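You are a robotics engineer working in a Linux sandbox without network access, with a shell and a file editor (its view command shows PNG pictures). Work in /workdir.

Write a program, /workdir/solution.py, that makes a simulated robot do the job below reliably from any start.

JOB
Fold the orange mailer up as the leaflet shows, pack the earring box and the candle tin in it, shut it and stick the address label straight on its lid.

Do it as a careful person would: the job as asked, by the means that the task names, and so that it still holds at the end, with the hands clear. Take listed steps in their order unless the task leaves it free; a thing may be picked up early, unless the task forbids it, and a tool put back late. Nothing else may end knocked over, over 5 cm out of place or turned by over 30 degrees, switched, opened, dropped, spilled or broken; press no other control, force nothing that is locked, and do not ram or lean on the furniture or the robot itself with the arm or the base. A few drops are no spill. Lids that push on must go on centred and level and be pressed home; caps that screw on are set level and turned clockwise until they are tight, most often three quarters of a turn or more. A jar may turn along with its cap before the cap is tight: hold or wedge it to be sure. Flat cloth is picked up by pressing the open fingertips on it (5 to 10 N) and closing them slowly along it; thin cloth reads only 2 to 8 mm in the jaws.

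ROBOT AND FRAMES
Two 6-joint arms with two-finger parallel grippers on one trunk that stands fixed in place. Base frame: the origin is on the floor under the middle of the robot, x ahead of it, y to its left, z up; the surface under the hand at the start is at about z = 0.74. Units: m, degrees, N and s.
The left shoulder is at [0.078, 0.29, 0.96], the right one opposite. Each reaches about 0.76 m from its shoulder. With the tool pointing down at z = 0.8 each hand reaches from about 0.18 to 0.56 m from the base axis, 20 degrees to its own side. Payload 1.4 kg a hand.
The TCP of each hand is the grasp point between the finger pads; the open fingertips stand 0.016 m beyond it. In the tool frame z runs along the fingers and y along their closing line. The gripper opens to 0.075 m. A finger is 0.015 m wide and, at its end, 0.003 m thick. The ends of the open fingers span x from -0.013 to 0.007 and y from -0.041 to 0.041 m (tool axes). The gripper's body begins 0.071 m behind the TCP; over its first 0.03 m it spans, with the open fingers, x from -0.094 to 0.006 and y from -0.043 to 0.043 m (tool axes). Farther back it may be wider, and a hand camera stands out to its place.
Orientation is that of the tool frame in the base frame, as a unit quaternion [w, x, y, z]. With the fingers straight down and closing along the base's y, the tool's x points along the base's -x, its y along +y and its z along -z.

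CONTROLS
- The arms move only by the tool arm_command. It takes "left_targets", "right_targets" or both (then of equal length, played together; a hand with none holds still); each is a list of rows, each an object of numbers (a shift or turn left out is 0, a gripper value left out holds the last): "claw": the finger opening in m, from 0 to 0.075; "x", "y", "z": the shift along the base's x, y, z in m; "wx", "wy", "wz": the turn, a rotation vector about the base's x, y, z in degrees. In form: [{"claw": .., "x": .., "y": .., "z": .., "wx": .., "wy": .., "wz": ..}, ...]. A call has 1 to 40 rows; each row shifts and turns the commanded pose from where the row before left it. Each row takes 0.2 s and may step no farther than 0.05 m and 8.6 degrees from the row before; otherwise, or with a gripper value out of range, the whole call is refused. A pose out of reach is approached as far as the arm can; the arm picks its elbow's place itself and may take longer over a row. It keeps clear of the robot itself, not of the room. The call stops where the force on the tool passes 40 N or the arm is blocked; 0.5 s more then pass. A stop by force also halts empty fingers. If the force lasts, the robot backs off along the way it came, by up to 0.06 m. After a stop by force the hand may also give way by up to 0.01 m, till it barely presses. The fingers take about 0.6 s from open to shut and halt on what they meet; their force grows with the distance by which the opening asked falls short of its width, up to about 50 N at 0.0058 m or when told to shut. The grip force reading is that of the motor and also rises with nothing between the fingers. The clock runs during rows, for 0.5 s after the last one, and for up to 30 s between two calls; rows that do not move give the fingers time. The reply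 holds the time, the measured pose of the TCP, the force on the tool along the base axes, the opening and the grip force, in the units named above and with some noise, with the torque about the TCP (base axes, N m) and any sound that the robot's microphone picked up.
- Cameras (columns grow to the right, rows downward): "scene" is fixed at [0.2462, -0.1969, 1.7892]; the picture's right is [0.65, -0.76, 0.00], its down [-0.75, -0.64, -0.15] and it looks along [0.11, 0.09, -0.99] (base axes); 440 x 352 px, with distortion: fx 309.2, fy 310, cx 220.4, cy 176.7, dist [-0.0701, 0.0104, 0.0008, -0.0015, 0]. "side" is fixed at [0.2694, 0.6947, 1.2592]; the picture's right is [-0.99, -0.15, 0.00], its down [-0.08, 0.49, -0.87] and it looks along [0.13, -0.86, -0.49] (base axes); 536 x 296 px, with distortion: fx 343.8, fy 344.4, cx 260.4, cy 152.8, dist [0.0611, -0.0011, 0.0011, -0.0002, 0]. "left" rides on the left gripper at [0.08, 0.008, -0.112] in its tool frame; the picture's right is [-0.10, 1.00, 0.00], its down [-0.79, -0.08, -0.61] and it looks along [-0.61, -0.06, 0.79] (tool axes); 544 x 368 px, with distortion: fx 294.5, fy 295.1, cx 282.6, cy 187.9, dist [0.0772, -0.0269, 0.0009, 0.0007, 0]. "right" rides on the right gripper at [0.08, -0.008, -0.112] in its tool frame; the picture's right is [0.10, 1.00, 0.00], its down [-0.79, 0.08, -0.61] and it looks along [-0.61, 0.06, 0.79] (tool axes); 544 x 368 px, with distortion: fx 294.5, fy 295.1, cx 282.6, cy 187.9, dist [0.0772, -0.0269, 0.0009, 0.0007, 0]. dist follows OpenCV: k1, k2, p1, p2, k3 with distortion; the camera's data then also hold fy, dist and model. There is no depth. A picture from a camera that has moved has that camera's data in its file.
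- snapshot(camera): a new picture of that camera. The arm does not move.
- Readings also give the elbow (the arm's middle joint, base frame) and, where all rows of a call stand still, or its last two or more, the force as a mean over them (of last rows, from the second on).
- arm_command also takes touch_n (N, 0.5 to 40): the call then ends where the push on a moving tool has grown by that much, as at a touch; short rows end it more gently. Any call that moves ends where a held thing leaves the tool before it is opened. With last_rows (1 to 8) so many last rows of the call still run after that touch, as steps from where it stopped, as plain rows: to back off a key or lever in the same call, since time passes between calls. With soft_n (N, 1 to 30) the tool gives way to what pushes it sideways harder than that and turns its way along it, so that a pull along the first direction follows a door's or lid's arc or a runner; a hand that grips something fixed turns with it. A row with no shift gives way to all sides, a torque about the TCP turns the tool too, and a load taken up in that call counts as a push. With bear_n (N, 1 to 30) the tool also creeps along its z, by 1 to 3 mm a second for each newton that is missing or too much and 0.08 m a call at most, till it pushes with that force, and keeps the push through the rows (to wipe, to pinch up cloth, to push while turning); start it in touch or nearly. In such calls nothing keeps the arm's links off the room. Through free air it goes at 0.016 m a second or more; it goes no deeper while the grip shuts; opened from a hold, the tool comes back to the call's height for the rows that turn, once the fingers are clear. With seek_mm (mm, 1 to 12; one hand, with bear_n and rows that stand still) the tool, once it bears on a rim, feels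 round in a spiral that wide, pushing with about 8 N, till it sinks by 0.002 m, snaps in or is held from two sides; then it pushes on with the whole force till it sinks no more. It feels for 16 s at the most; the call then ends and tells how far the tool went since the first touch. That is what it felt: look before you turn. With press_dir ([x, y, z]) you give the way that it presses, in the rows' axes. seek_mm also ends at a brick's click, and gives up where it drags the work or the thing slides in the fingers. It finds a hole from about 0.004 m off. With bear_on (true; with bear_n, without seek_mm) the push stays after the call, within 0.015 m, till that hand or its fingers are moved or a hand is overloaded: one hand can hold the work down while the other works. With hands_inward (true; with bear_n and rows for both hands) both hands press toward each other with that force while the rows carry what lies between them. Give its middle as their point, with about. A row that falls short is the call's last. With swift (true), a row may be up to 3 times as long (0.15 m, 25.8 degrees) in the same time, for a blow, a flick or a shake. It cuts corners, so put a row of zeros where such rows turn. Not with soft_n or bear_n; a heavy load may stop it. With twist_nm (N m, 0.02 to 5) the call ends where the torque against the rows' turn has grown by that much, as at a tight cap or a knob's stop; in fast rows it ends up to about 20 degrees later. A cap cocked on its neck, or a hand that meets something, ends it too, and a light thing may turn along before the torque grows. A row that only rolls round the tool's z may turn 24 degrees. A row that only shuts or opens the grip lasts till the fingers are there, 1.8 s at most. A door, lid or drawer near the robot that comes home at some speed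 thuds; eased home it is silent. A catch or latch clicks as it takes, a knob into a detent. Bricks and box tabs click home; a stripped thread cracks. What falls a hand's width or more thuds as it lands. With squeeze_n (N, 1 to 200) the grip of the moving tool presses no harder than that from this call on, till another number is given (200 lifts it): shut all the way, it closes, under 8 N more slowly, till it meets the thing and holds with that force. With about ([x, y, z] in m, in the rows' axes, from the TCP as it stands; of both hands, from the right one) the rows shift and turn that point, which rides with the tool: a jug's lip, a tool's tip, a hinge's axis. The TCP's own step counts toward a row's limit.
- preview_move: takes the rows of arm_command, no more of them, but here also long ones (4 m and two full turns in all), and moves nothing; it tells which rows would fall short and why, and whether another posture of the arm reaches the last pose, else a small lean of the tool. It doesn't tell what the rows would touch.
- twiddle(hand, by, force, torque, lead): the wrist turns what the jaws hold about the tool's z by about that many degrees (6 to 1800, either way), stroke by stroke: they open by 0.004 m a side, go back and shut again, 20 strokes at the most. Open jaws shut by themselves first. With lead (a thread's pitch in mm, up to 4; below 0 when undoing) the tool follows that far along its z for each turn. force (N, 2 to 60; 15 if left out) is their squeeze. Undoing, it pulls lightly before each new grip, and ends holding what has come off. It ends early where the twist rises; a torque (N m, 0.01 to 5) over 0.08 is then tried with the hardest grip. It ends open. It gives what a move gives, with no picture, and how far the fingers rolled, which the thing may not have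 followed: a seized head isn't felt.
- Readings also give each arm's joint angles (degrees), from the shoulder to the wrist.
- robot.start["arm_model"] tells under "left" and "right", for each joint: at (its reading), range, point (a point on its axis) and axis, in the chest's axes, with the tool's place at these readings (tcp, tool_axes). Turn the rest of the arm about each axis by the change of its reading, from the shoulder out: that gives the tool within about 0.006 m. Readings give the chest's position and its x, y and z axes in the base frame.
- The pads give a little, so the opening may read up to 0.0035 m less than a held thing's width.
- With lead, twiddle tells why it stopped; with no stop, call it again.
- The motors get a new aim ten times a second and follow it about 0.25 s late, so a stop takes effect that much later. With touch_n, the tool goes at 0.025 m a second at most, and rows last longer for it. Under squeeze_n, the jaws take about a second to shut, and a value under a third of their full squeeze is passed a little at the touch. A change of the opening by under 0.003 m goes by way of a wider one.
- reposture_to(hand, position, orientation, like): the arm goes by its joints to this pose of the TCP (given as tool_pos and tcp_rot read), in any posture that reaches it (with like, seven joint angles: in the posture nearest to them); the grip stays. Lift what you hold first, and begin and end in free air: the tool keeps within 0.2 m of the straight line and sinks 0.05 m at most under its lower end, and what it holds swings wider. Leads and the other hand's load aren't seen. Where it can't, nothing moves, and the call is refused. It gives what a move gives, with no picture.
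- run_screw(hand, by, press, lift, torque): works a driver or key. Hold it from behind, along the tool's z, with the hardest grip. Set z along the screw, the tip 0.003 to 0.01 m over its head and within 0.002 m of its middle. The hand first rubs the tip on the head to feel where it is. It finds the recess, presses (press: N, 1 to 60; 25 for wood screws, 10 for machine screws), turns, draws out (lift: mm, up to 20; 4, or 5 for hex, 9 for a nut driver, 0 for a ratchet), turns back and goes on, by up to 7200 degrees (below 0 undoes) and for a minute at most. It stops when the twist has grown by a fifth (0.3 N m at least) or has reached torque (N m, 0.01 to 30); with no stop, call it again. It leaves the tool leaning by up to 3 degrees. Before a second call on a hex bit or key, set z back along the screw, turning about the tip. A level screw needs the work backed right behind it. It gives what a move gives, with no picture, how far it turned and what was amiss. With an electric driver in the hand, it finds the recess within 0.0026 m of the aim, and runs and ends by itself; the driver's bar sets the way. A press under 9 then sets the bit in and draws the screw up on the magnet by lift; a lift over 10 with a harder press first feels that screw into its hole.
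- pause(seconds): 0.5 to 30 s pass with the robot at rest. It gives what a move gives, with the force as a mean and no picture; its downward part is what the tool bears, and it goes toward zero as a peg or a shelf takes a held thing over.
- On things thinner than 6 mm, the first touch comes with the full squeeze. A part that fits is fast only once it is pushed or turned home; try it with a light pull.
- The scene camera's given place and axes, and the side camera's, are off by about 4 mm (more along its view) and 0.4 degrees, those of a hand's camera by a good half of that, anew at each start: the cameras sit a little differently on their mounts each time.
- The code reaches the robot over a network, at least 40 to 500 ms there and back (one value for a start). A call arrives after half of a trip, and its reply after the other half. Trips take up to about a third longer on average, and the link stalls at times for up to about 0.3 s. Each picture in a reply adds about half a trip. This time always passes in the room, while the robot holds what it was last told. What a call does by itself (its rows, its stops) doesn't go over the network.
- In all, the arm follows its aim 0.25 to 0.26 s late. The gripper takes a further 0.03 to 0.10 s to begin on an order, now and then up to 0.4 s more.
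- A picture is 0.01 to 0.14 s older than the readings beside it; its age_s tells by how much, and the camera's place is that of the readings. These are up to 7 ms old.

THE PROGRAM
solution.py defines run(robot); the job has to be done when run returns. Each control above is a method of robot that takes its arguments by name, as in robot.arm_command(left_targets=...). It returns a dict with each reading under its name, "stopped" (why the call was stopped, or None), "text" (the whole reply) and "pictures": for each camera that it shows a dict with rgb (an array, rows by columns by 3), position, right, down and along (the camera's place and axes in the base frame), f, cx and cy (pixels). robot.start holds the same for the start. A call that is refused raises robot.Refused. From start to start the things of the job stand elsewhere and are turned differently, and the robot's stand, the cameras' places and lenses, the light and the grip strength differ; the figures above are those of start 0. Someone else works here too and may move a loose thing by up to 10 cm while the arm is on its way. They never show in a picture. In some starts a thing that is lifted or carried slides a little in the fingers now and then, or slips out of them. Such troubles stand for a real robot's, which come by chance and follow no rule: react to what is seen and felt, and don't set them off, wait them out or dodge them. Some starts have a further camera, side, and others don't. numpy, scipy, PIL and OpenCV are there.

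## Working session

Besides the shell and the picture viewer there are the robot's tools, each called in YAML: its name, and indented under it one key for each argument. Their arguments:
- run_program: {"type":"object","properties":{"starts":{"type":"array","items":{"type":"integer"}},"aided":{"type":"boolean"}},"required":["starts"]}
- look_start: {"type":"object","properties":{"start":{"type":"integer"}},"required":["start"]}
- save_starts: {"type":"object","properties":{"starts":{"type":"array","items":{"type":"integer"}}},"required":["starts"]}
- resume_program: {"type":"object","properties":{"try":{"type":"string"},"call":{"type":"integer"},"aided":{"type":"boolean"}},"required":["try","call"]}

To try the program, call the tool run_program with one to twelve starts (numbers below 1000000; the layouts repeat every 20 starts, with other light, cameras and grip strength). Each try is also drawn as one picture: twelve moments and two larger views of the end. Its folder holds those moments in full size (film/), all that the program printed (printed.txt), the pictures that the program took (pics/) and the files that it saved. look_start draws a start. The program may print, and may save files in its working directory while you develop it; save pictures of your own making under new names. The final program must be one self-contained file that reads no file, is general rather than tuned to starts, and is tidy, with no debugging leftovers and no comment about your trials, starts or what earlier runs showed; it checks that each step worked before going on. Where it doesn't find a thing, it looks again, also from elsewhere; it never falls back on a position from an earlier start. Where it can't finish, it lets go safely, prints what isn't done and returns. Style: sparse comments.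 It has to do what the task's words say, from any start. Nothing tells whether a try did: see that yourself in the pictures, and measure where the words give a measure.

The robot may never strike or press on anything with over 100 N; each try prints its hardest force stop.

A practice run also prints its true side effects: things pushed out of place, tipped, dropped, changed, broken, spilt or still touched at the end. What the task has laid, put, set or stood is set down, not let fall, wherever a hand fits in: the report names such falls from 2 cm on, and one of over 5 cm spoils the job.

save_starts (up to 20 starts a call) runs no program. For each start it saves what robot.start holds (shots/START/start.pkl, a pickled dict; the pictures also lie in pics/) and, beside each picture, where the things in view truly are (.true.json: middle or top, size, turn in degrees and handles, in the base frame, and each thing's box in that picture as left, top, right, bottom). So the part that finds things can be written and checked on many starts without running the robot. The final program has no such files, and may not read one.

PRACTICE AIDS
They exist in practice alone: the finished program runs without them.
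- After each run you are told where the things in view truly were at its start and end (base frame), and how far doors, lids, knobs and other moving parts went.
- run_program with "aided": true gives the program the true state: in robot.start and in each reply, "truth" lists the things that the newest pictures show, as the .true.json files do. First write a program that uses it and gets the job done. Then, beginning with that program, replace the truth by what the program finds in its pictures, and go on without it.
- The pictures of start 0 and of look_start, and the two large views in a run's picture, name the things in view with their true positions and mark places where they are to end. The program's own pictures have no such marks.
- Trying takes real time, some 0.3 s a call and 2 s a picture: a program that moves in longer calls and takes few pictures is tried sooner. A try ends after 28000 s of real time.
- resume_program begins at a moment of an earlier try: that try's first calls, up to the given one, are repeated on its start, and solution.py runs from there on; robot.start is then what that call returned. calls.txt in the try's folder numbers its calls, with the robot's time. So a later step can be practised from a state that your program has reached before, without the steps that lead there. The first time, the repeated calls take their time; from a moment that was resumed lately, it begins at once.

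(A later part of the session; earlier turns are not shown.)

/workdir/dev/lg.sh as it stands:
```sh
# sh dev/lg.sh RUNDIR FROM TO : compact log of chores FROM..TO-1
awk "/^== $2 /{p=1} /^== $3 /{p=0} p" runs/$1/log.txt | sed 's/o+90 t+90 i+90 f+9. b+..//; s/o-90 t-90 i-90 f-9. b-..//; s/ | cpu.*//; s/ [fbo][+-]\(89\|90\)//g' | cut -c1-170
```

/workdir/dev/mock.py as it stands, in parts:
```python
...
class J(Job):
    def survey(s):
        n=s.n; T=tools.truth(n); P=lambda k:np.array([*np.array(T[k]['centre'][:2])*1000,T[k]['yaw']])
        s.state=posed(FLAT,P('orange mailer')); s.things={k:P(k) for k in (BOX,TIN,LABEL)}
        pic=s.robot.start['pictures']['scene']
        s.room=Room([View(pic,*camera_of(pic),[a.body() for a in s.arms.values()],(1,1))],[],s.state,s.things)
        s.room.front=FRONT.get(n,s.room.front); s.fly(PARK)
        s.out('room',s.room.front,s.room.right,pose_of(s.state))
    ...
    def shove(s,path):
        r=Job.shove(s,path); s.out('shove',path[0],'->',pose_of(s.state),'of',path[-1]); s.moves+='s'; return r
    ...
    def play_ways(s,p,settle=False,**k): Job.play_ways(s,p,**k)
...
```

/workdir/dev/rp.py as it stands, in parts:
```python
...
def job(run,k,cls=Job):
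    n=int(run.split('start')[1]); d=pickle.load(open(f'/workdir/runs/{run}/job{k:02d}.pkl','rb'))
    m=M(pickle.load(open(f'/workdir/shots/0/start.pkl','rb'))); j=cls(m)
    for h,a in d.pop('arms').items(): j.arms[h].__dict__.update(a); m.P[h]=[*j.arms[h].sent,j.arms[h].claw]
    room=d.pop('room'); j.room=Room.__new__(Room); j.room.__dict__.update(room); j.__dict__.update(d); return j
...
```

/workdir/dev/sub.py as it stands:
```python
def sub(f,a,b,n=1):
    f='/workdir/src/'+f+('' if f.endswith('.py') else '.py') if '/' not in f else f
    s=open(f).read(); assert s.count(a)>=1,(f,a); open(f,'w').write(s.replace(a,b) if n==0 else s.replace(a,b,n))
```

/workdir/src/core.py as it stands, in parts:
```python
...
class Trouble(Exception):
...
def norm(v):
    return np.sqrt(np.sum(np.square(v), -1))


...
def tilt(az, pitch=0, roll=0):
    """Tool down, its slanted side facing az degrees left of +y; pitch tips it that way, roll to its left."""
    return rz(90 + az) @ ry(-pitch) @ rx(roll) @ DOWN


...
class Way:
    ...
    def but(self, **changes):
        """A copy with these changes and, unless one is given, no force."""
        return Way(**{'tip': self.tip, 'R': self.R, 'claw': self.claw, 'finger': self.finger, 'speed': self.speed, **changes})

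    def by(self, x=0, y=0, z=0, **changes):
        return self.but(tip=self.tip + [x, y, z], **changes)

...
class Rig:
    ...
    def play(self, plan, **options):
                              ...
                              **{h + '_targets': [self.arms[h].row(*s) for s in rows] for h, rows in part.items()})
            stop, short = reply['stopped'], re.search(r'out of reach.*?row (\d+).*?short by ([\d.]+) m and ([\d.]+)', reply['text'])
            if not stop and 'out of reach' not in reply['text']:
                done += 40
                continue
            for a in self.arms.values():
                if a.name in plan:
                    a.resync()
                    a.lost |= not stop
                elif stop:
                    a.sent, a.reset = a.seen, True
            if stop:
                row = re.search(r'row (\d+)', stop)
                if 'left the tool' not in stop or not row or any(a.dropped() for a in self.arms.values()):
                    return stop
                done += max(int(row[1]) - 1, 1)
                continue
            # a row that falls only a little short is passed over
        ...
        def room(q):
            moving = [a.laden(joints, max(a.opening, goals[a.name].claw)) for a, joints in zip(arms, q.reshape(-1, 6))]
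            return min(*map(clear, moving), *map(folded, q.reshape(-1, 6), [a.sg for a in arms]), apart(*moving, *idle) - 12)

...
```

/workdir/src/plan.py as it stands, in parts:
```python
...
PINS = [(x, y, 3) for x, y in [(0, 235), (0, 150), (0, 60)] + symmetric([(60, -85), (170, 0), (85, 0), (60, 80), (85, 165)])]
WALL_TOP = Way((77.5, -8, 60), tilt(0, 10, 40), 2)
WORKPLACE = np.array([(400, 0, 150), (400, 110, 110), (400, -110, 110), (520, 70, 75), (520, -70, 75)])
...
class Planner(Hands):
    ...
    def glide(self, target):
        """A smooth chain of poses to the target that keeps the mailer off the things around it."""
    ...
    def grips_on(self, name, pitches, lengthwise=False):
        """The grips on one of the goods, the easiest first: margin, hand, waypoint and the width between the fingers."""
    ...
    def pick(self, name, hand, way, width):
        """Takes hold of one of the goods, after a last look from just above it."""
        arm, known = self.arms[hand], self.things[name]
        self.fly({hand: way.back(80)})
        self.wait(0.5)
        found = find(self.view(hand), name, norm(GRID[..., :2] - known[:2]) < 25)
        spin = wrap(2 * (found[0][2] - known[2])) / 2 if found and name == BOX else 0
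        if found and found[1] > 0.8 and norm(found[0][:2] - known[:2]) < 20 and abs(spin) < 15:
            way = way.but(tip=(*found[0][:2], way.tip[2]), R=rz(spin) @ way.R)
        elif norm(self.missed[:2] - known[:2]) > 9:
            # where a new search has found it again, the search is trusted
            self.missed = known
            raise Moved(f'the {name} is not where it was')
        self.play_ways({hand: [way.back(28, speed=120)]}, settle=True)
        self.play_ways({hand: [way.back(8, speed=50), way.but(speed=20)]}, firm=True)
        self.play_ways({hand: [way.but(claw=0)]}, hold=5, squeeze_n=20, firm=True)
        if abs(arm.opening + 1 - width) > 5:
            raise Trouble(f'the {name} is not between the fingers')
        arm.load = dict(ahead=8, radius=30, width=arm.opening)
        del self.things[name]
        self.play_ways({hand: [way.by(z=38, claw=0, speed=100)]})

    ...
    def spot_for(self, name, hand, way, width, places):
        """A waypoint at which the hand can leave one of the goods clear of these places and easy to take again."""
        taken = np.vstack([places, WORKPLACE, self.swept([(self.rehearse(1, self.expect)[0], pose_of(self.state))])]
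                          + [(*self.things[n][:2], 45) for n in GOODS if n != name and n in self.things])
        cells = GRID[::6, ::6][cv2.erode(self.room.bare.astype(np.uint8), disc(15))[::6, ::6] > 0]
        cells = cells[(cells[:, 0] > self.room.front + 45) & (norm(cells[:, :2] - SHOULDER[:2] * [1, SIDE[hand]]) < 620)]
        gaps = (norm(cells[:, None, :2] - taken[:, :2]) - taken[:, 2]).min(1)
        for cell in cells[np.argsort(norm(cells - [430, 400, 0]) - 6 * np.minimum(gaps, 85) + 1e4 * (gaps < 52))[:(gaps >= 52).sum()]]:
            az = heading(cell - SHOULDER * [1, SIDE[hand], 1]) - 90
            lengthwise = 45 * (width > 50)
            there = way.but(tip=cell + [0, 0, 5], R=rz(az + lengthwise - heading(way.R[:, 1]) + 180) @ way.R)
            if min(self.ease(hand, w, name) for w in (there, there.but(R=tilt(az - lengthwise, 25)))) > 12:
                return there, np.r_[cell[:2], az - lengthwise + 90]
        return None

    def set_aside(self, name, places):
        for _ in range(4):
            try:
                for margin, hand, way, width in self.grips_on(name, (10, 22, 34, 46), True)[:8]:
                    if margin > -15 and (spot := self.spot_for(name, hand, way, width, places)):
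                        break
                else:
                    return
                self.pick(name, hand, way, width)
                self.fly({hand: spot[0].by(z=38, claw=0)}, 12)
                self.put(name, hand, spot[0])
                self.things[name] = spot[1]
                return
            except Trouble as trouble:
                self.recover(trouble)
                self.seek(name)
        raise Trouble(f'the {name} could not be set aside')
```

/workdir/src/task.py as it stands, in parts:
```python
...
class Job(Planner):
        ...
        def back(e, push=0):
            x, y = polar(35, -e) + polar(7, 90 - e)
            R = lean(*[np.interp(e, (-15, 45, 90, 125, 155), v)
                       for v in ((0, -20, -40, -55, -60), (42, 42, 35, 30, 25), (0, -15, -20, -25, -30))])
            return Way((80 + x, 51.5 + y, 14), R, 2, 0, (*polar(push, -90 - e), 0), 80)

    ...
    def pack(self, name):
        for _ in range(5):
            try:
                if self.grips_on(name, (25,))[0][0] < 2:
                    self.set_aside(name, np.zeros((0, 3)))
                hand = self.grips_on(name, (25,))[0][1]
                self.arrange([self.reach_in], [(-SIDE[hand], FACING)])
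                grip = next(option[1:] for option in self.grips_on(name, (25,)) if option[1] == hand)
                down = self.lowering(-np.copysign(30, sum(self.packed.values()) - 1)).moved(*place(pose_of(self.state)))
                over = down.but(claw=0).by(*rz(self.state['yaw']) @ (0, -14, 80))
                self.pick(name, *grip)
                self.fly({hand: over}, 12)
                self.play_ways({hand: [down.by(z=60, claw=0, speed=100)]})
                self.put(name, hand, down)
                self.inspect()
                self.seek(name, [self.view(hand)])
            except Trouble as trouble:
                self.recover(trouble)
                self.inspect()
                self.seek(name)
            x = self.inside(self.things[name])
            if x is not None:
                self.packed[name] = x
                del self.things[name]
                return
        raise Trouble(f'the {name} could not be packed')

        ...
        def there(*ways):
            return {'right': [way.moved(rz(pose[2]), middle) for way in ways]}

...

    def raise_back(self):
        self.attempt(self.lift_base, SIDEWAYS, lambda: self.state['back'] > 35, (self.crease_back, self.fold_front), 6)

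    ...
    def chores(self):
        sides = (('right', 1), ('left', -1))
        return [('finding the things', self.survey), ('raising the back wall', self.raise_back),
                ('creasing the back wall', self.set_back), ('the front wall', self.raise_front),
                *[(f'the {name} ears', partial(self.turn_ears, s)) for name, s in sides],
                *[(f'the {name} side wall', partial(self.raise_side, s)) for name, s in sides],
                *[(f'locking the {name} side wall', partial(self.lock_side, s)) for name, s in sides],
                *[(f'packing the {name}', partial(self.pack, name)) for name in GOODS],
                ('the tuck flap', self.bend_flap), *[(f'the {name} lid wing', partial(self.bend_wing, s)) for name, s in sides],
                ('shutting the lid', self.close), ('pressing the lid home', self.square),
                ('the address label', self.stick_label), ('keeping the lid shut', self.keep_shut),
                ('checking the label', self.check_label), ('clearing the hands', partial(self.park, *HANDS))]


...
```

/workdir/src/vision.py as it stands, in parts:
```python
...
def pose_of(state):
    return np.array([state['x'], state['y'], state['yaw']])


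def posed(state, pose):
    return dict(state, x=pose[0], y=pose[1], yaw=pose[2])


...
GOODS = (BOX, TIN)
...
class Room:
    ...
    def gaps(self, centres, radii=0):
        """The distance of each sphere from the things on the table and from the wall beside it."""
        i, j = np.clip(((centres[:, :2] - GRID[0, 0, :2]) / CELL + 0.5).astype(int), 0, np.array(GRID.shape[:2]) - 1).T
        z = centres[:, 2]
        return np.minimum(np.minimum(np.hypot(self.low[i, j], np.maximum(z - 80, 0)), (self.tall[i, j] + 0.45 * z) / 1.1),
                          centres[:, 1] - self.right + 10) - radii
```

```bash
cd /workdir && sh dev/lg.sh 083_start96 1 2 | grep -v "head pan" | head -70; grep room runs/083_start96/log.txt
```

```text
== 1 raising the back wall call 49 t 72 cpu 6
    55 l(211 -175 31) e(-1 -0 -0) F(1 2 -0) o65.0 | (3 2 0) 
    56 l(213 -185 5) e(0 2 -1) F(2 2 1) o65.0 | (3 2 0) 
    57 l(213 -185 5) e(-0 -1 -1) F(0 2 0) o39.1 | (3 2 0) 
    58 l(213 -185 43) e(-1 0 1) F(-1 -2 -2) o39.1 | (3 2 0) 
    62 l(240 -324 25) e(1 1 -2) F(1 5 1) o39.1 | (3 2 0) 
    63 l(240 -324 5) e(0 2 -1) F(-1 0 -0) o39.1 | (3 2 0) 
    64 l(240 -324 5) e(0 -0 -0) F(-1 -1 1) o48.1 | (3 2 0) 
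    65 l(243 -309 97) e(0 1 -3) F(1 0 -1) o48.1 | (3 2 0) 
    71 l(107 -195 31) e(2 2 0) F(1 2 0) o72.2 | (3 2 0) 
    72 l(100 -203 5) e(2 1 1) F(1 1 1) o72.2 | (3 2 0) 
    73 l(100 -203 5) e(0 -1 1) F(1 2 1) o45.8 | (3 2 0) 
    74 l(100 -203 43) e(2 2 -0) F(-0 0 -2) o45.8 | (3 2 0) 
    76 l(143 -356 25) e(5 6 -16)r(2 -1 1) F(-1 -5 0) o45.8 | (3 2 0) 
  TROUBLE 76 a hand has met something on its way
  SEEK 80 candle tin (600 349 -4) (595 352 8 -32 0)
  TROUBLE 81 a move through free air was stopped: stopped in row 5 (left hand): the arm was blocked; the commanded pose is now the measured one
  TROUBLE 83 a move through free air was stopped: stopped in row 9 (left hand): the arm was blocked; the commanded pose is now the measured one
  LOOK 88 l r (365 60 117) ob  | true (3 2 0) 
    94 l(159 -337 31) e(-1 2 -1) F(0 4 0) o71.9 | (3 2 0) 
    95 l(150 -343 5) e(1 2 -1) F(2 5 1) o71.9 | (3 2 0) 
    96 l(150 -343 5) e(0 0 -1) F(1 -1 2) o45.9 | (3 2 0) 
    97 l(150 -343 43) e(-1 -1 5) F(-3 -6 1) o45.9 | (3 2 0) 
    101 l(143 -355 25) e(-1 -3 -0) F(-2 -3 -1) o45.9 | (3 2 0) 
    102 l(143 -355 5) e(2 6 1) F(2 6 0) o45.9 | (3 2 0) 
    103 l(143 -355 5) e(1 0 0) F(0 2 0) o55.2 | (3 2 0) 
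    104 l(149 -341 97) e(1 -3 -5) F(-1 -2 -1) o55.2 | (3 2 0) 
  SHOVE 104 (365 60 117) (380 220 200)
  TROUBLE 105 a move through free air was stopped: stopped in row 8 (left hand): the arm was blocked; the commanded pose is now the measured one
  LOOK 111 l r (366 60 117) ob  | true (4 2 0) 
  SHOVE 111 (366 60 117) (380 220 200)
  LOOK 114 (365 60 117) ob  | true (4 2 0) 
    115 r(-85 0 15) e(1 0 -0) F(-0 -1 2) o1.9 l(60 -85 15) e(-10 -9 7)r(-1 1 -0) F(-1 -1 1) o2.3 | (4 2 0) 
  LOOK 116 (365 60 117) ob  | true (3 2 0) 
    117 r(-85 0 3) e(-0 -1 2) F(-1 4 12) o1.9 l(60 -85 3) e(-6 -6 3) F(0 -0 4) o2.3 | (4 2 0) 
    118 r(114 -148 3) e(3 -0 2) F(-3 7 4) o1.9 l(247 -45 3) e(-6 8 3)r(1 -1 -1) F(0 -1 0) o2.3 | (125 -91 34) 
    119 r(-85 0 53) e(2 3 -8) F(1 0 -2) o1.9 l(60 -85 53) e(-10 6 7)r(-1 1 -0) F(1 0 -0) o2.3 | (-28 11 -34) 
  LOOK 125 l r (395 210 151) ob  | true (5 0 0) 
  SHOVE 125 (395 210 151) (380 220 200)
  LOOK 128 (395 209 151) ob  | true (5 -0 0) 
    129 r(-85 165 15) e(0 1 1) F(-0 -0 1) o2.2 l(-60 -85 15) e(-12 -1 8)r(-1 1 -0) F(-1 0 1) o2.5 | (5 0 0) 
  LOOK 130 (395 209 151) ob  | true (5 -0 0) 
    131 r(-85 165 3) e(-0 2 1) F(2 3 11) o2.2 l(-60 -85 3) e(-9 -0 2) F(0 -1 5) o2.4 | (5 0 0) 
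    132 r(-162 42 3) e(1 -1 2) F(4 6 5) o1.9 l(44 -102 3) e(-10 8 1) F(1 0 -1) o2.5 | (16 -25 37) 
    133 r(-85 165 53) e(5 0 -8) F(1 -0 -2) o2.4 l(-60 -85 53) e(-9 9 6)r(-1 2 0) F(-1 -0 -1) o2.5 | (-20 -14 -12) 
  LOOK 138 l r (398 238 188) ob  | true (4 -2 0) 
  SHOVE 138 (398 238 188) (380 220 200)
  LOOK 140 (398 238 188) ob  | true (4 -3 0) 
    141 r(-0 235 15) e(0 0 -1) F(-1 -1 1) o2.4 l(-170 -0 15) e(-11 6 10)r(-0 2 -0) F(-2 1 0) o2.4 | (4 -2 0) 
  LOOK 142 (398 238 188) ob  | true (4 -3 0) 
    143 r(-0 235 3) e(1 2 0) F(2 1 7) o2.4 l(-170 -0 3) e(-6 5 3) F(6 -2 6) o2.4 | (4 -2 0) 
    144 r(-29 245 3) e(4 -0 1) F(4 1 4) o2.0 l(-146 -21 3) e(-10 1 3)r(-1 2 0) F(2 1 1) o2.4 | (11 5 7) 
    145 r(0 235 53) e(2 -1 -2) F(-2 -0 -1) o2.1 l(-170 -0 53) e(-10 5 8)r(-0 2 1) F(-2 0 -0) o2.4 | (-12 -9 -5) 
  LOOK 150 l r (392 230 195) ob  | true (3 -3 -0) 
  AT 150 (392 230 195) s -1 leeway 15
  LOOK 152 (392 229 195) ob  | true (4 -4 0) 
    155 l(-30 -120 9) e(3 1 -3) F(0 1 1) o72.1 r(20 98 13) e(1 0 -1) F(-0 0 0) o2.1 | (3 -3 -0) 
  LOOK 156 (392 229 195) ob  | true (4 -4 0) 
    157 r(20 98 3) e(4 -0 -7) F(0 7 24) o0.7 | (3 -3 -0) 
    158 l(-30 -108 0) e(2 -2 1) F(2 -3 3) o72.5 | (3 -3 -0) 
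    159 l(-30 -77 93) e(3 -1 -0)r(-1 -1 0) F(1 -9 2) o72.7 | (4 -3 0) t32 F8 B32
    160 l(-30 -133 36) e(1 3 3)r(1 -0 1) F(3 1 1) o62.2 | (4 -3 0) t6 F0 B6
    161 l(-30 -86 10) e(-2 4 5) F(-2 -2 -0) o62.1 | (4 -3 0) t16 B16
    162 l(-30 90 134) e(-3 0 -2) F(3 -2 -0) o48.2 r(20 98 3) e(2 0 -3)r(-2 -1 1) F(-0 1 14) o1.0 | (4 -3 0) t108 F4 B104 L4
    163 l(-30 -84 151) e(-3 2 1) F(-2 0 -2) o48.1 | (4 -3 0) t48 B48 L1
    164 r(20 138 58) e(-2 -0 2) F(-3 -2 -3) o2.0 | (4 -3 0) t47 
  LOOK 169 l r (392 230 195) ob B47 | true (4 -2 1) t47 B47
  room 168.0 -480.0
```

View /workdir/runs/083_start96/film.png

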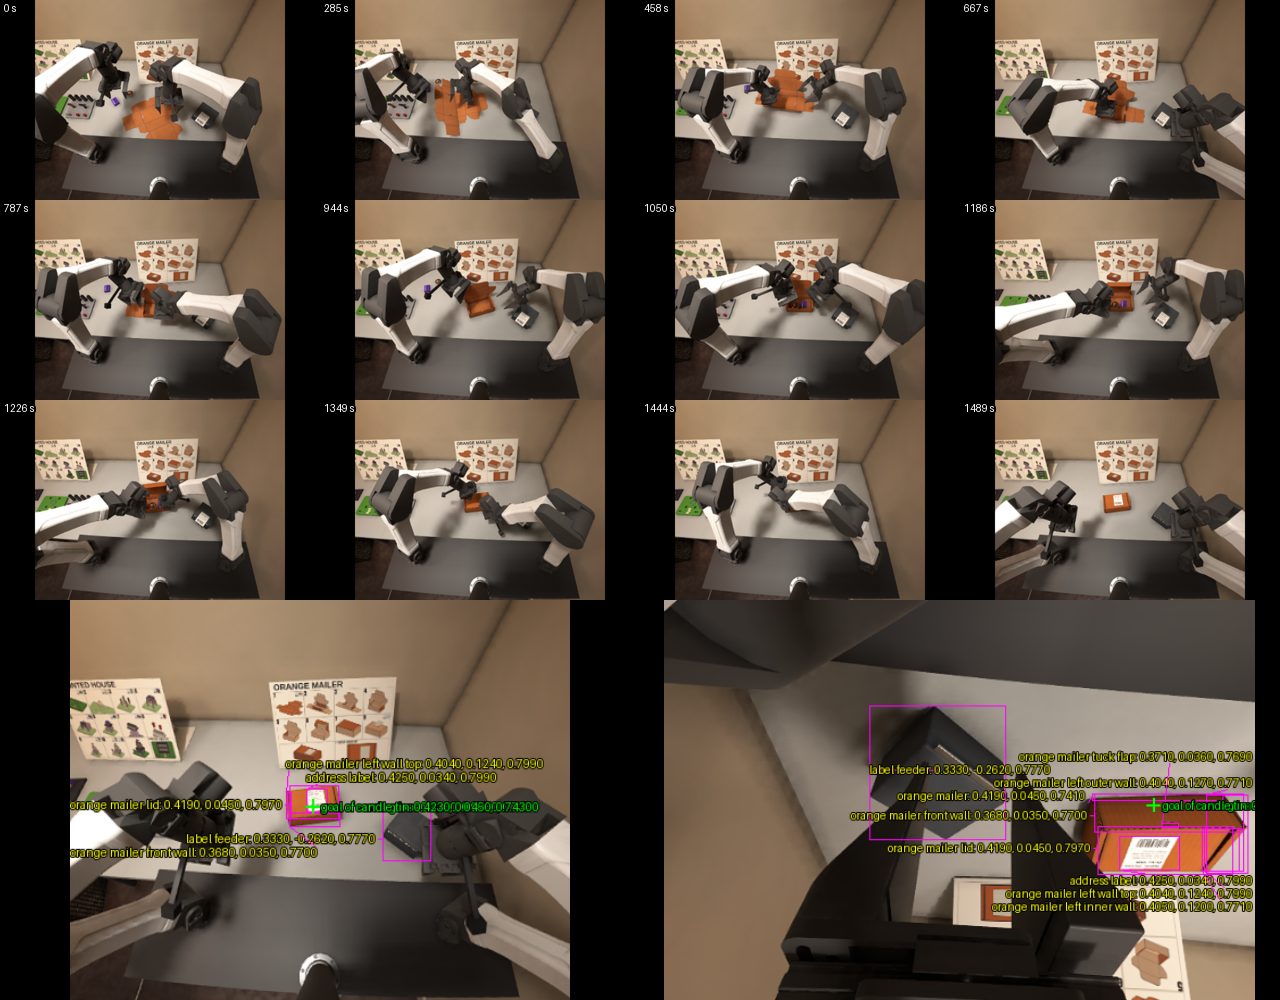

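```bash
cd /workdir && sed -n 76,90p runs/083_start96/calls.txt | cut -c1-250; grep -E "^  ! (7[4-9]|8[0-4]|10[4-6]) " runs/083_start96/log.txt | cut -c1-400; ls runs/083_start96/pics | sed -n 24,40p; cat > /tmp/a.py <<'E'
import sys; sys.path.insert(0,'/workdir/dev')
import rp, numpy as np
from rp import *
j=rp.job('083_start96',1)
print(j.things,pose_of(j.state))
j2=rp.job('083_start96',2)
print(j2.things)
im=np.dstack([j.room.bare*120,(j.room.low<1)*255,(j.room.tall<1)*255]).astype(np.uint8)[::-1,::-1]
cv2.imwrite('/workdir/v/a.png',cv2.resize(im,None,fx=2,fy=2))
E
OMP_NUM_THREADS=1 python /tmp/a.py
```

```text
76 121.9 s arm_command
77 123.7 s arm_command
78 125.3 s arm_command
79 128.3 s arm_command
80 128.6 s snapshot
81 131.7 s arm_command
82 132.0 s snapshot
83 135.5 s arm_command
84 137.9 s arm_command
85 139.2 s pause
86 139.4 s snapshot
87 139.9 s snapshot
88 140.3 s snapshot
89 145.2 s arm_command
90 146.5 s pause
  ! 74 None head pan, tilt: [2.4, 60.3]
  ! 75 None head pan, tilt: [2.4, 60.3]
  ! 76 None head pan, tilt: [2.4, 60.3]
  ! 77 None head pan, tilt: [2.4, 60.3]
  ! 78 None head pan, tilt: [2.4, 60.3]
  ! 79 None head pan, tilt: [2.4, 60.3]
  ! 81 stopped in row 5 (left hand): the arm was blocked; the commanded pose is now the measured one head pan, tilt: [2.4, 60.3]
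  ! 83 stopped in row 9 (left hand): the arm was blocked; the commanded pose is now the measured one head pan, tilt: [2.4, 60.3]
  ! 84 None head pan, tilt: [2.4, 60.3]
  ! 104 None head pan, tilt: [2.4, 60.3]
  ! 105 stopped in row 8 (left hand): the arm was blocked; the commanded pose is now the measured one head pan, tilt: [2.4, 60.3]
  ! 106 None head pan, tilt: [2.4, 60.3]
025_left.png
027_scene.json
027_scene.png
032_right.json
032_right.png
035_right.json
035_right.png
039_right.json
039_right.png
043_right.json
043_right.png
047_right.json
047_right.png
050_right.json
050_right.png
051_scene.json
051_scene.png
{'earring box': array([435.3, 333.5,  40.5]), 'candle tin': array([504.7, 241.2,  -9.1]), 'address label': array([ 303., -235., -129.])} [365.   60.  116.8]
{'address label': array([ 303., -235., -129.]), 'earring box': array([546. , 420. ,  13.9]), 'candle tin': array([618. , 348. ,   4.9])}
```

```bash
cd /workdir && cat dev/sub.py && cat > /tmp/e.py <<'E'
import sys; sys.path.insert(0,'/workdir/dev')
from sub import sub
sub('core',"a.lost |= not stop\n","a.lost |= not stop or 'blocked' in stop\n")
sub('plan',"""        for cell in cells[np.argsort(norm(cells - [430, 400, 0]) - 6 * np.minimum(gaps, 85) + 1e4 * (gaps < 52))[:(gaps >= 52).sum()]]:
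""","""        cells, gaps = cells[gaps >= 52], gaps[gaps >= 52]
        for wanted, cell in product((27, 12), cells[np.argsort(norm(cells - [430, 400, 0]) - 6 * np.minimum(gaps, 85))]):
""")
sub('plan',"for w in (there, there.but(R=tilt(az - lengthwise, 25)))) > 12:","for w in (there, there.but(R=tilt(az - lengthwise, 25)))) > wanted:")
sub('plan',"""        self.play_ways({hand: [way.back(28, speed=120)]}, settle=True)
""","""        way = way.by(*5 * way.R[:2, 2])
        self.play_ways({hand: [way.back(28, speed=120)]}, settle=True)
""")
sub('plan',"self.grips_on(name, (10, 22, 34, 46), True)[:8]","self.grips_on(name, PITCHES, True)[:8]")
sub('plan',"WALL_TOP = ","PITCHES = (10, 22, 34, 41, 47)\nWALL_TOP = ")
sub('plan',"""        raise Trouble(f'the {name} could not be set aside')""","""        raise Trouble(f'the {name} could not be set aside')

    def fetch(self, name, wanted):
        \"\"\"Brings one of the goods nearer if it is hard to take, and first moves the mailer where that bars the way.\"\"\"
        def margin(pose):
            self.state = posed(self.state, pose)
            return self.grips_on(name, PITCHES, True)[0][0]

        for _ in range(3):
            here = pose_of(self.state)
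            if self.grips_on(name, (25,))[0][0] >= wanted:
                return
            if margin(here) > -10:
                break
            target = max([np.array([400, y, here[2]]) for y in (0, -70, 70, -140, 140)], key=margin)
            gain = margin(target) - margin(here)
            if gain < 5 or not self.shove(self.glide(target)):
                break
        self.set_aside(name, np.zeros((0, 3)))""")
sub('task',"""                if self.grips_on(name, (25,))[0][0] < 2:
                    self.set_aside(name, np.zeros((0, 3)))
""","""                self.fetch(name, 2)
""")
sub('task',"""    def raise_back(self):""","""    def prepare(self):
        self.survey()
        for name in GOODS:
            self.fetch(name, -40)

    def raise_back(self):""")
sub('task',"('finding the things', self.survey)","('finding the things', self.prepare)")
E
python /tmp/e.py; cat dev/mock.py; cat > /tmp/a.py <<'E'
import sys; sys.path.insert(0,'/workdir/dev')
import rp, numpy as np, time
from rp import *
for k in (1,11):
  j=rp.job('083_start69',k)
  print(j.things, pose_of(j.state))
  here=pose_of(j.state)
  for pose in [here]+[np.array([400,y,here[2]]) for y in (0,-70,70,-140,140)]:
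    j.state=posed(j.state,pose); t=time.time()
    print(pose,[(round(m,1),h,round(np.degrees(np.arccos(-w.R[2,2])))) for m,h,w,wd in j.grips_on('candle tin',PITCHES,True)[:3]],time.time()-t)
E
OMP_NUM_THREADS=1 python /tmp/a.py
```

```text
def sub(f,a,b,n=1):
    f='/workdir/src/'+f+('' if f.endswith('.py') else '.py') if '/' not in f else f
    s=open(f).read(); assert s.count(a)>=1,(f,a); open(f,'w').write(s.replace(a,b) if n==0 else s.replace(a,b,n))
import sys,pickle,time,traceback; sys.path.insert(0,'/workdir/src'); sys.path.insert(0,'/workdir/dev')
from task import *
import plan,tools,hands
np.set_printoptions(suppress=True,precision=0,linewidth=200)
class M:
    class Refused(Exception): pass
    def __init__(s,d): s.start=d; s.P={h:[*Arm(h,d).seen,75] for h in HANDS}; s.t=0; s.n=0; s.w=2.2
    def reply(s):
        r={'stopped':None,'text':'click'}; s.n+=1
        for h,(p,R,c) in s.P.items():
            x,y,z,w=Rotation.from_matrix(R).as_quat(); r.update({h+'_tool_pos':(p+TABLE)/1000,h+'_tcp_rot':[w,x,y,z],h+'_opening':max(c,s.w)/1000})
        return r
    def arm_command(s,**k):
        for h in HANDS:
            for r in k.get(h+'_targets',()):
                p,R,c=s.P[h]; s.P[h]=[p+1000*np.array([r['x'],r['y'],r['z']]),turn([r['wx'],r['wy'],r['wz']])@R,r['claw']*1000]
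                q,room=solve(*s.P[h][:2],SIDE[h])
                if min(room,(q-LIMITS[:,0]).min(),(LIMITS[:,1]-q).min())<0: s.bad=getattr(s,'bad',0)+1
        s.t+=.2*max(len(k.get(h+'_targets',())) for h in HANDS)+.8
        return s.reply()
    def pause(s,seconds): s.t+=seconds; return s.reply()
class J(Job):
    def survey(s):
        n=s.n; T=tools.truth(n); P=lambda k:np.array([*np.array(T[k]['centre'][:2])*1000,T[k]['yaw']])
        s.state=posed(FLAT,P('orange mailer')); s.things={k:P(k) for k in (BOX,TIN,LABEL)}
        pic=s.robot.start['pictures']['scene']
        s.room=Room([View(pic,*camera_of(pic),[a.body() for a in s.arms.values()],(1,1))],[],s.state,s.things)
        s.room.front=FRONT.get(n,s.room.front); s.fly(PARK)
        s.out('room',s.room.front,s.room.right,pose_of(s.state))
    def out(s,*a):
        if V: print('   ',*a)
    def look(s,*h,**k): s.pics+=(1+len(h))*(s.tape is None)
    def confirm(s,*h): s.pics+=s.tape is None
    def view(s,*a): s.pics+=1
    def label_skew(s): return 0
    def lid_gap(s): return 0
    def label_turn(s,jaws): return 0
    def take_label(s,jaws): pass
    def settle(s,*a,**k): pass
    def seek(s,name,views=()):
        if name not in s.things: s.things[name]=np.r_[s.last[:2],0]
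    def pick(s,name,hand,way,width):
        plan.find=lambda *a:(s.things[name],2); pw=s.play_ways
        def f(p,**k):
            if k.get('squeeze_n')==20: s.robot.w=width
            pw(p,**k)
        s.play_ways=f; s.out('pick',name,s.things[name],hand,round(s.ease(hand,way,name))); Job.pick(s,name,hand,way,width); del s.play_ways; s.moves+='p'
    def put(s,name,hand,way): s.out('put',way.tip); Job.put(s,name,hand,way); s.robot.w=2.2; s.last=way.tip
    def shove(s,path):
        r=Job.shove(s,path); s.out('shove',path[0],'->',pose_of(s.state),'of',path[-1]); s.moves+='s'; return r
    def why(s,moments,pose):
        R,t=place(pose); r=min((m,k,j) for k,mo in enumerate(moments) for j,m in enumerate(s.margins(mo,R,t)))
        return '%.0f #%d.%d/%d %s'%(*r,len(moments),{h[0]:w.tip.round().astype(int).tolist() for h,w in moments[r[1]][0].items()} if r[0]<ENOUGH else '')
    def arrange(s,stages,plans):
        try: Job.arrange(s,stages,plans)
        finally:
            m=s.rehearse(s.s,*stages)[0]; l=s.leeway(list(m),pose_of(s.state)); s.moves+='%.0f '%l
            s.out('at',pose_of(s.state),'s',s.s,s.why(m,pose_of(s.state)))
    def play_ways(s,p,settle=False,**k): Job.play_ways(s,p,**k)
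    def recover(s,t): raise RuntimeError(t)
FRONT={}
V='-v' in sys.argv
if __name__=='__main__':
  for n in [int(a) for a in sys.argv[1:] if a.isdigit()]:
    m=M(pickle.load(open(f'/workdir/shots/{n}/start.pkl','rb'))); j=J(m); j.n=n; j.pics=0; j.moves=''; t0=time.process_time()
    try:
        for name,f in j.chores():
            if V: print(name)
            f()
    except RuntimeError as e: print('FAIL',name,e)
    print(n,'front %d'%j.room.front,j.moves,'| t %.0f calls %d pics %d cpu %.0f bad %d'%(m.t,m.n,j.pics,time.process_time()-t0,getattr(m,'bad',0)),flush=True)
{'earring box': array([604.2, 142.6,  65.2]), 'candle tin': array([683.4,  28.7,  -4.9]), 'address label': array([ 634.5, -396. , -123.5])} [ 496.4 -195.4   43. ]
[ 496.4 -195.4   43. ] [(np.float64(23.1), 'left', 47), (np.float64(14.8), 'left', 47), (np.float64(-1.0), 'left', 47)] 0.08841729164123535
[400.   0.  43.] [(np.float64(8.3), 'left', 47), (np.float64(8.2), 'left', 47), (np.float64(-1.0), 'left', 47)] 0.08809947967529297
[400. -70.  43.] [(np.float64(14.1), 'left', 47), (np.float64(8.2), 'left', 47), (np.float64(-1.0), 'left', 47)] 0.08396220207214355
[400.  70.  43.] [(np.float64(8.6), 'left', 47), (np.float64(8.2), 'left', 47), (np.float64(-1.0), 'left', 47)] 0.08334159851074219
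[ 400. -140.   43.] [(np.float64(23.1), 'left', 47), (np.float64(14.8), 'left', 47), (np.float64(-1.0), 'left', 47)] 0.08175420761108398
[400. 140.  43.] [(np.float64(18.0), 'left', 47), (np.float64(9.7), 'left', 47), (np.float64(-1.0), 'left', 47)] 0.08561563491821289
{'candle tin': array([683.4,  28.7,  -4.9]), 'address label': array([ 634.5, -396. , -123.5])} [453.5  74.8 -80.9]
[453.5  74.8 -80.9] [(np.float64(-17.9), 'left', 47), (np.float64(-21.5), 'left', 47), (np.float64(-23.6), 'left', 47)] 0.11585259437561035
[400.    0.  -80.9] [(np.float64(24.7), 'left', 47), (np.float64(5.1), 'left', 47), (np.float64(3.8), 'left', 47)] 0.1137549877166748
[400.  -70.  -80.9] [(np.float64(24.7), 'left', 47), (np.float64(21.9), 'left', 47), (np.float64(3.8), 'left', 47)] 0.11299014091491699
[400.   70.  -80.9] [(np.float64(-0.9), 'left', 47), (np.float64(-7.2), 'left', 47), (np.float64(-8.4), 'left', 47)] 0.11812973022460938
[ 400.  -140.   -80.9] [(np.float64(24.7), 'left', 47), (np.float64(23.1), 'left', 47), (np.float64(3.8), 'left', 47)] 0.11765241622924805
[400.  140.  -80.9] [(np.float64(-8.2), 'left', 47), (np.float64(-13.4), 'left', 47), (np.float64(-17.1), 'left', 47)] 0.11303400993347168
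```

```bash
cd /workdir && cat > /tmp/e.py <<'E'
import sys; sys.path.insert(0,'/workdir/dev')
from sub import sub
sub('plan',"""            self.state = posed(self.state, pose)
            return self.grips_on(name, PITCHES, True)[0][0]
""","""            kept, self.state = self.state, posed(self.state, pose)
            best, self.state = self.grips_on(name, PITCHES, True)[0][0], kept
            return min(best, 15) - 0.03 * norm(pose - here)
""")
sub('plan',"""            if margin(here) > -10:
                break
            target = max([np.array([400, y, here[2]]) for y in (0, -70, 70, -140, 140)], key=margin)
            gain = margin(target) - margin(here)
            if gain < 5 or not self.shove(self.glide(target)):
                break
""","""            if margin(here) > -10:
                break
            target = max([np.array([400, y, here[2]]) for y in (0, -70, 70, -140, 140)], key=margin)
            if margin(target) < margin(here) + 5 or not self.shove(self.glide(target)):
                break
""")
E
python /tmp/e.py; (OMP_NUM_THREADS=1 python dev/mock.py 9 16 1 4 18 2 3 5 6 7 > /tmp/m1 &  OMP_NUM_THREADS=1 python dev/mock.py 0 8 10 11 12 13 14 15 17 19 > /tmp/m2; wait); cat /tmp/m1 /tmp/m2
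```

```text
9 front 363 pps30 30 30 s25 25 s30 30 30 30 28 p28 p25 25 s30 17 17 27  | t 805 calls 333 pics 109 cpu 13 bad 0
16 front 168 ss17 21 17 s19 s24 s11 s30 30 30 30 p30 ps30 30 s30 s18 18 20  | t 875 calls 360 pics 128 cpu 27 bad 0
1 front 324 pss30 30 30 s23 s25 s13 s30 30 30 30 p30 ps29 s23 s30 s16 16 17  | t 910 calls 385 pics 133 cpu 26 bad 0
4 front 327 ppss30 30 30 s24 24 28 26 30 30 30 p30 p21 29 25 s19 19 30  | t 815 calls 336 pics 110 cpu 18 bad 0
18 front 321 ps30 30 30 s24 24 28 p26 30 30 30 p30 p21 29 25 s18 18 29  | t 819 calls 332 pics 105 cpu 18 bad 0
2 front 264 ss25 28 28 s24 s25 sp30 26 30 30 29 p29 p16 30 s30 s18 18 29  | t 854 calls 352 pics 121 cpu 26 bad 0
3 front 168 ps30 30 30 s24 24 26 26 30 30 30 p30 p21 29 25 s19 19 30  | t 797 calls 318 pics 104 cpu 19 bad 0
5 front 171 ps30 30 30 s24 s25 s28 s30 30 30 30 p30 ps30 30 s30 s18 18 27  | t 867 calls 363 pics 124 cpu 21 bad 0
6 front 207 pps30 30 30 s25 s24 s26 23 30 30 28 p28 ps30 30 s30 s19 19 30  | t 865 calls 365 pics 121 cpu 24 bad 0
7 front 219 pps26 30 26 s24 24 15 26 30 30 30 p30 p21 29 25 s19 19 30  | t 814 calls 329 pics 105 cpu 20 bad 0
0 front 207 pps30 30 30 s24 24 s30 25 30 30 30 p30 p22 30 17 s19 19 29  | t 822 calls 335 pics 109 cpu 18 bad 0
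8 front 261 pps30 30 30 s24 24 28 26 30 30 30 p30 p21 29 25 s18 18 29  | t 812 calls 331 pics 105 cpu 19 bad 0
10 front 258 pps30 30 30 ps11 s26 s14 p19 28 30 25 p25 ps30 30 s27 s19 19 19  | t 905 calls 384 pics 122 cpu 27 bad 0
11 front 180 ps24 25 25 pss25 22 s11 s30 20 30 30 p30 ps26 s28 s24 20 20 22  | t 903 calls 374 pics 122 cpu 30 bad 0
12 front 216 ps30 30 30 s24 24 28 26 30 30 p30 p30 p21 29 25 s16 16 17  | t 806 calls 329 pics 105 cpu 20 bad 0
13 front 273 ps30 30 30 s24 25 s28 s30 30 30 30 p30 p15 30 30 s18 18 29  | t 816 calls 336 pics 112 cpu 21 bad 0
14 front 258 s30 30 30 s24 23 s30 25 30 30 30 p30 p29 30 24 s18 18 29  | t 786 calls 315 pics 107 cpu 19 bad 0
15 front 210 s30 30 30 s25 s25 s13 s30 30 30 p30 p30 ps30 30 s30 11 11 25  | t 862 calls 355 pics 120 cpu 26 bad 0
17 front 258 pps30 30 30 s25 24 s30 p26 30 30 29 p29 p16 30 s30 s19 19 30  | t 851 calls 357 pics 114 cpu 21 bad 0
19 front 210 ppss30 30 30 ps11 s27 s-1 s30 30 30 30 p30 ps28 24 s29 s18 18 28  | t 934 calls 393 pics 130 cpu 28 bad 0
```

```bash
cd /workdir && cat src/card.py; cat dev/build.py; for f in core card vision hands plan task; do awk -v f=$f 'length>125{print f":"NR": "length}' src/$f.py; done | wc -l;  for f in core card vision hands plan task; do awk -v f=$f 'length>130{print f":"NR": "$0}' src/$f.py; done; python -m pyflakes solution.py 2>&1 | head -3
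```

```text
from core import *

# ---------------------------------------------------------------- the mailer (x right, y toward the lid)

CARD = 3.0


def symmetric(half):
    return half + [(-x, y) for x, y in half[::-1]]


def _panels():
    """name: (parent, a point of its crease, the crease's axis, outline in the flat blank)"""
    ear = [(79.8, 55), (124.5, 55), (127, 57.5), (127, 91), (103, 105), (79.8, 107)]
    panels = {
        'base': (None, (0, 0), (0, 0), symmetric([(83.2, -51.5), (83.2, 51.5)])),
        'front': ('base', (0, -51.5), (-1, 0),
                  symmetric([(2, -98.7), (7.5, -101.5), (11, -109.5), (79.8, -109.5), (79.8, -51.5)])),
        'back': ('base', (0, 51.5), (1, 0), symmetric([(79.8, 51.5), (79.8, 109.3)])),
        'lid': ('back', (0, 109.3), (1, 0), symmetric([(72, 109.3), (72, 209)])),
        'flap': ('lid', (0, 209), (1, 0), symmetric([(67, 209), (67, 243), (65.5, 250), (61, 256.5), (54, 260), (48, 261)])),
    }
    for s, end in ((1, '+'), (-1, '-')):
        for name, parent, x, outline in (
                ('outer', 'base', 83.2, [(83.2, -53), (141.2, -53), (141.2, 53), (83.2, 53)]),
                ('top', 'outer' + end, 141.2, [(141.2, -48.7), (148, -48.7), (148, 48.7), (141.2, 48.7)]),
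                ('inner', 'top' + end, 148, [(148, -48.5), (204.5, -46), (204.5, -11), (207, -9), (207, 9), (204.5, 11),
                                             (204.5, 46), (148, 48.5)]),
                ('front ear', 'front', 79.8, [(x, -y) for x, y in ear[::-1]]),
                ('back ear', 'back', 79.8, ear),
                ('wing', 'lid', 72, [(72, 111), (80, 112.5), (88, 116), (97, 122.5), (105, 131), (113, 142), (121, 154),
                                     (121, 185), (72, 201.5)])):
            panels[name + end] = parent, (s * x, 0), (0, -s), [(s * x, y) for x, y in outline[::s]]
    return {n: (p, np.r_[o, CARD / 2], np.r_[a, 0.0], np.c_[np.array(v), np.full(len(v), CARD / 2)])
            for n, (p, o, a, v) in panels.items()}


PANELS = _panels()
NAMES = list(PANELS)


def fold(angles, R=EYE, t=np.zeros(3)):
    """Each panel's rotation and shift from the flat blank, for these crease angles and this pose of the base."""
    frames = {'base': (R, t)}
    for name, (parent, origin, axis, _) in PANELS.items():
        if parent:
            Rp, tp = frames[parent]
            Rc = Rp @ turn(axis * angles[name]) if angles.get(name) else Rp
            frames[name] = Rc, tp + (Rp - Rc) @ origin
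    return frames


def panel_boxes(frames):
    """Bounding boxes (axes, centre, half size) of the panels."""
    boxes = []
    for name, (R, t) in frames.items():
        low, high = PANELS[name][3].min(0), PANELS[name][3].max(0)
        boxes.append((R, R @ (low + high) / 2 + t, (high - low + [0, 0, CARD]) / 2))
    return boxes
"""build.py            -> plain solution.py
build.py LAST [RESUME] -> with the logging wrapper; RESUME e.g. "('056',3)" or "{17:('056',3)}" """
import re,sys
out=[]
for n in ('core','card','vision','hands','plan','task'):
    s=open(f'/workdir/src/{n}.py').read()
    s=re.sub(r'^from (core|card|vision|hands|plan) import \*\n+','',s,flags=re.M)
    out.append(s.rstrip('\n')+'\n')
s='\n\n'.join(out)
if len(sys.argv)>1: s+='\n\nLAST=%s; RESUME=%s\n'%(sys.argv[1],sys.argv[2] if len(sys.argv)>2 else None)+open('/workdir/dev/wrap.py').read()
open('/workdir/solution.py','w').write(s); compile(s,'s','exec'); print(s.count('\n'),'lines')
28
core:403:             stop, short = reply['stopped'], re.search(r'out of reach.*?row (\d+).*?short by ([\d.]+) m and ([\d.]+)', reply['text'])
vision:175:     blue = np.diff(view.at(view.rgb[..., 2], view.project(points)[:, None] + normal[:, None] * (miss[:, None] + around)[..., None]))
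vision:191:         motion = np.array([(rim_of(shape({**state, n: state[n] + 0.01}))[0] - mid) * 100 for n in names]).reshape(count, len(mid), 3)
hands:124:                 self.move({hand: [here.back(25).by(z=np.clip(80 - here.tip[2], 15, 60)), here.back(40).by(z=max(95 - here.tip[2], 20))]},
hands:221:         changes += [{n: before[n] + share * (self.state[n] - before[n]) for n in group} for group in groups for share in (0, 0.5, 1)]
hands:288:         ways, joints = zip(*islice(self.vantages(hand, t + R @ [0, 40, 0], (250, 400), self.arms[HANDS[hand == 'left']].body()), 120))
plan:54:             yield min(self.room.gaps(centres, radii).min(), gap((centres, radii), TRUNK_BOXES), (links[0][:, 2] - links[1]).min()) + 6
plan:132:         return hold, hold.but(tip=(hold.tip[0] + 25 * end * slant, -52, 80), R=rx(14 * overhung) @ hold.R, claw=46 - 12 * overhung)
plan:140:         self.do(other=[over.but(tip=hold.tip + (0, -33 * slope, 14), speed=80), over.but(tip=hold.tip + (0, -30 * slope, 0))], settle=True)
plan:151:         self.do(other=[over.but(tip=hold.tip + (0, -6, 14), claw=over.claw - 8), over.by(y=-8, z=5, claw=over.claw - 8, speed=120)])
plan:219:                 bodies = [self.arms[h].body(self.arms[h].inverse(R @ w.p + t, R @ w.R, False)[0], w.claw) for h, w in ways.items()]
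task:42:             self.do([arc(0.5, 159, 6, 72, 5, 2.5, 40)] + [arc(a, 159, 6 - a / 6, 72, 12, 2.5, 60) for a in (2, 5, 10, 15, 20, 28, 36)])
task:120:         self.do([front(120), front(80), front(55), front(55).but(tip=(145, -15, 37), speed=150), front(55).but(tip=(160, -15, 70), speed=150)])
task:140:         self.do([chord(25, 118, 4, 2), chord(38, 117, 3, 2.4), push(50, 20, 2.5, 2, 15, 22, -20), push(70, 20, 2.5, 2, 30, 15, -5)])
task:312:             return Way((72 + x, y, np.interp(e, (100, 160), (112, 106))), lean(-way, *polar(55, -way)), 2, 0, (*polar(push, -90 - e), 0), 80)
task:392:                 card = [np.r_[0, np.flatnonzero(row > 0) / 4] for row in view.at(view.vote, view.project(columns @ axes.T + origin), 0)]
task:410:             margin = min(2 * min(rooms), *[min(gap(b, TRUNK_BOXES), self.room.gaps(b[0][22:], b[1][22:]).min()) + 6 for b in bodies])
task:454:         pose, drop = max((hug(view, -view.orange / 0.15, block(56, 76, 0), np.array([0, 0, spin]), plane) for spin in range(-32, 33, 16)), key=second)
task:506:         pose, drop = max((hug(view, -view.orange / 0.15, block(56, 76, 60), expected) for view in map(self.view, HANDS)), key=second)
python3.13: No module named pyflakes
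```

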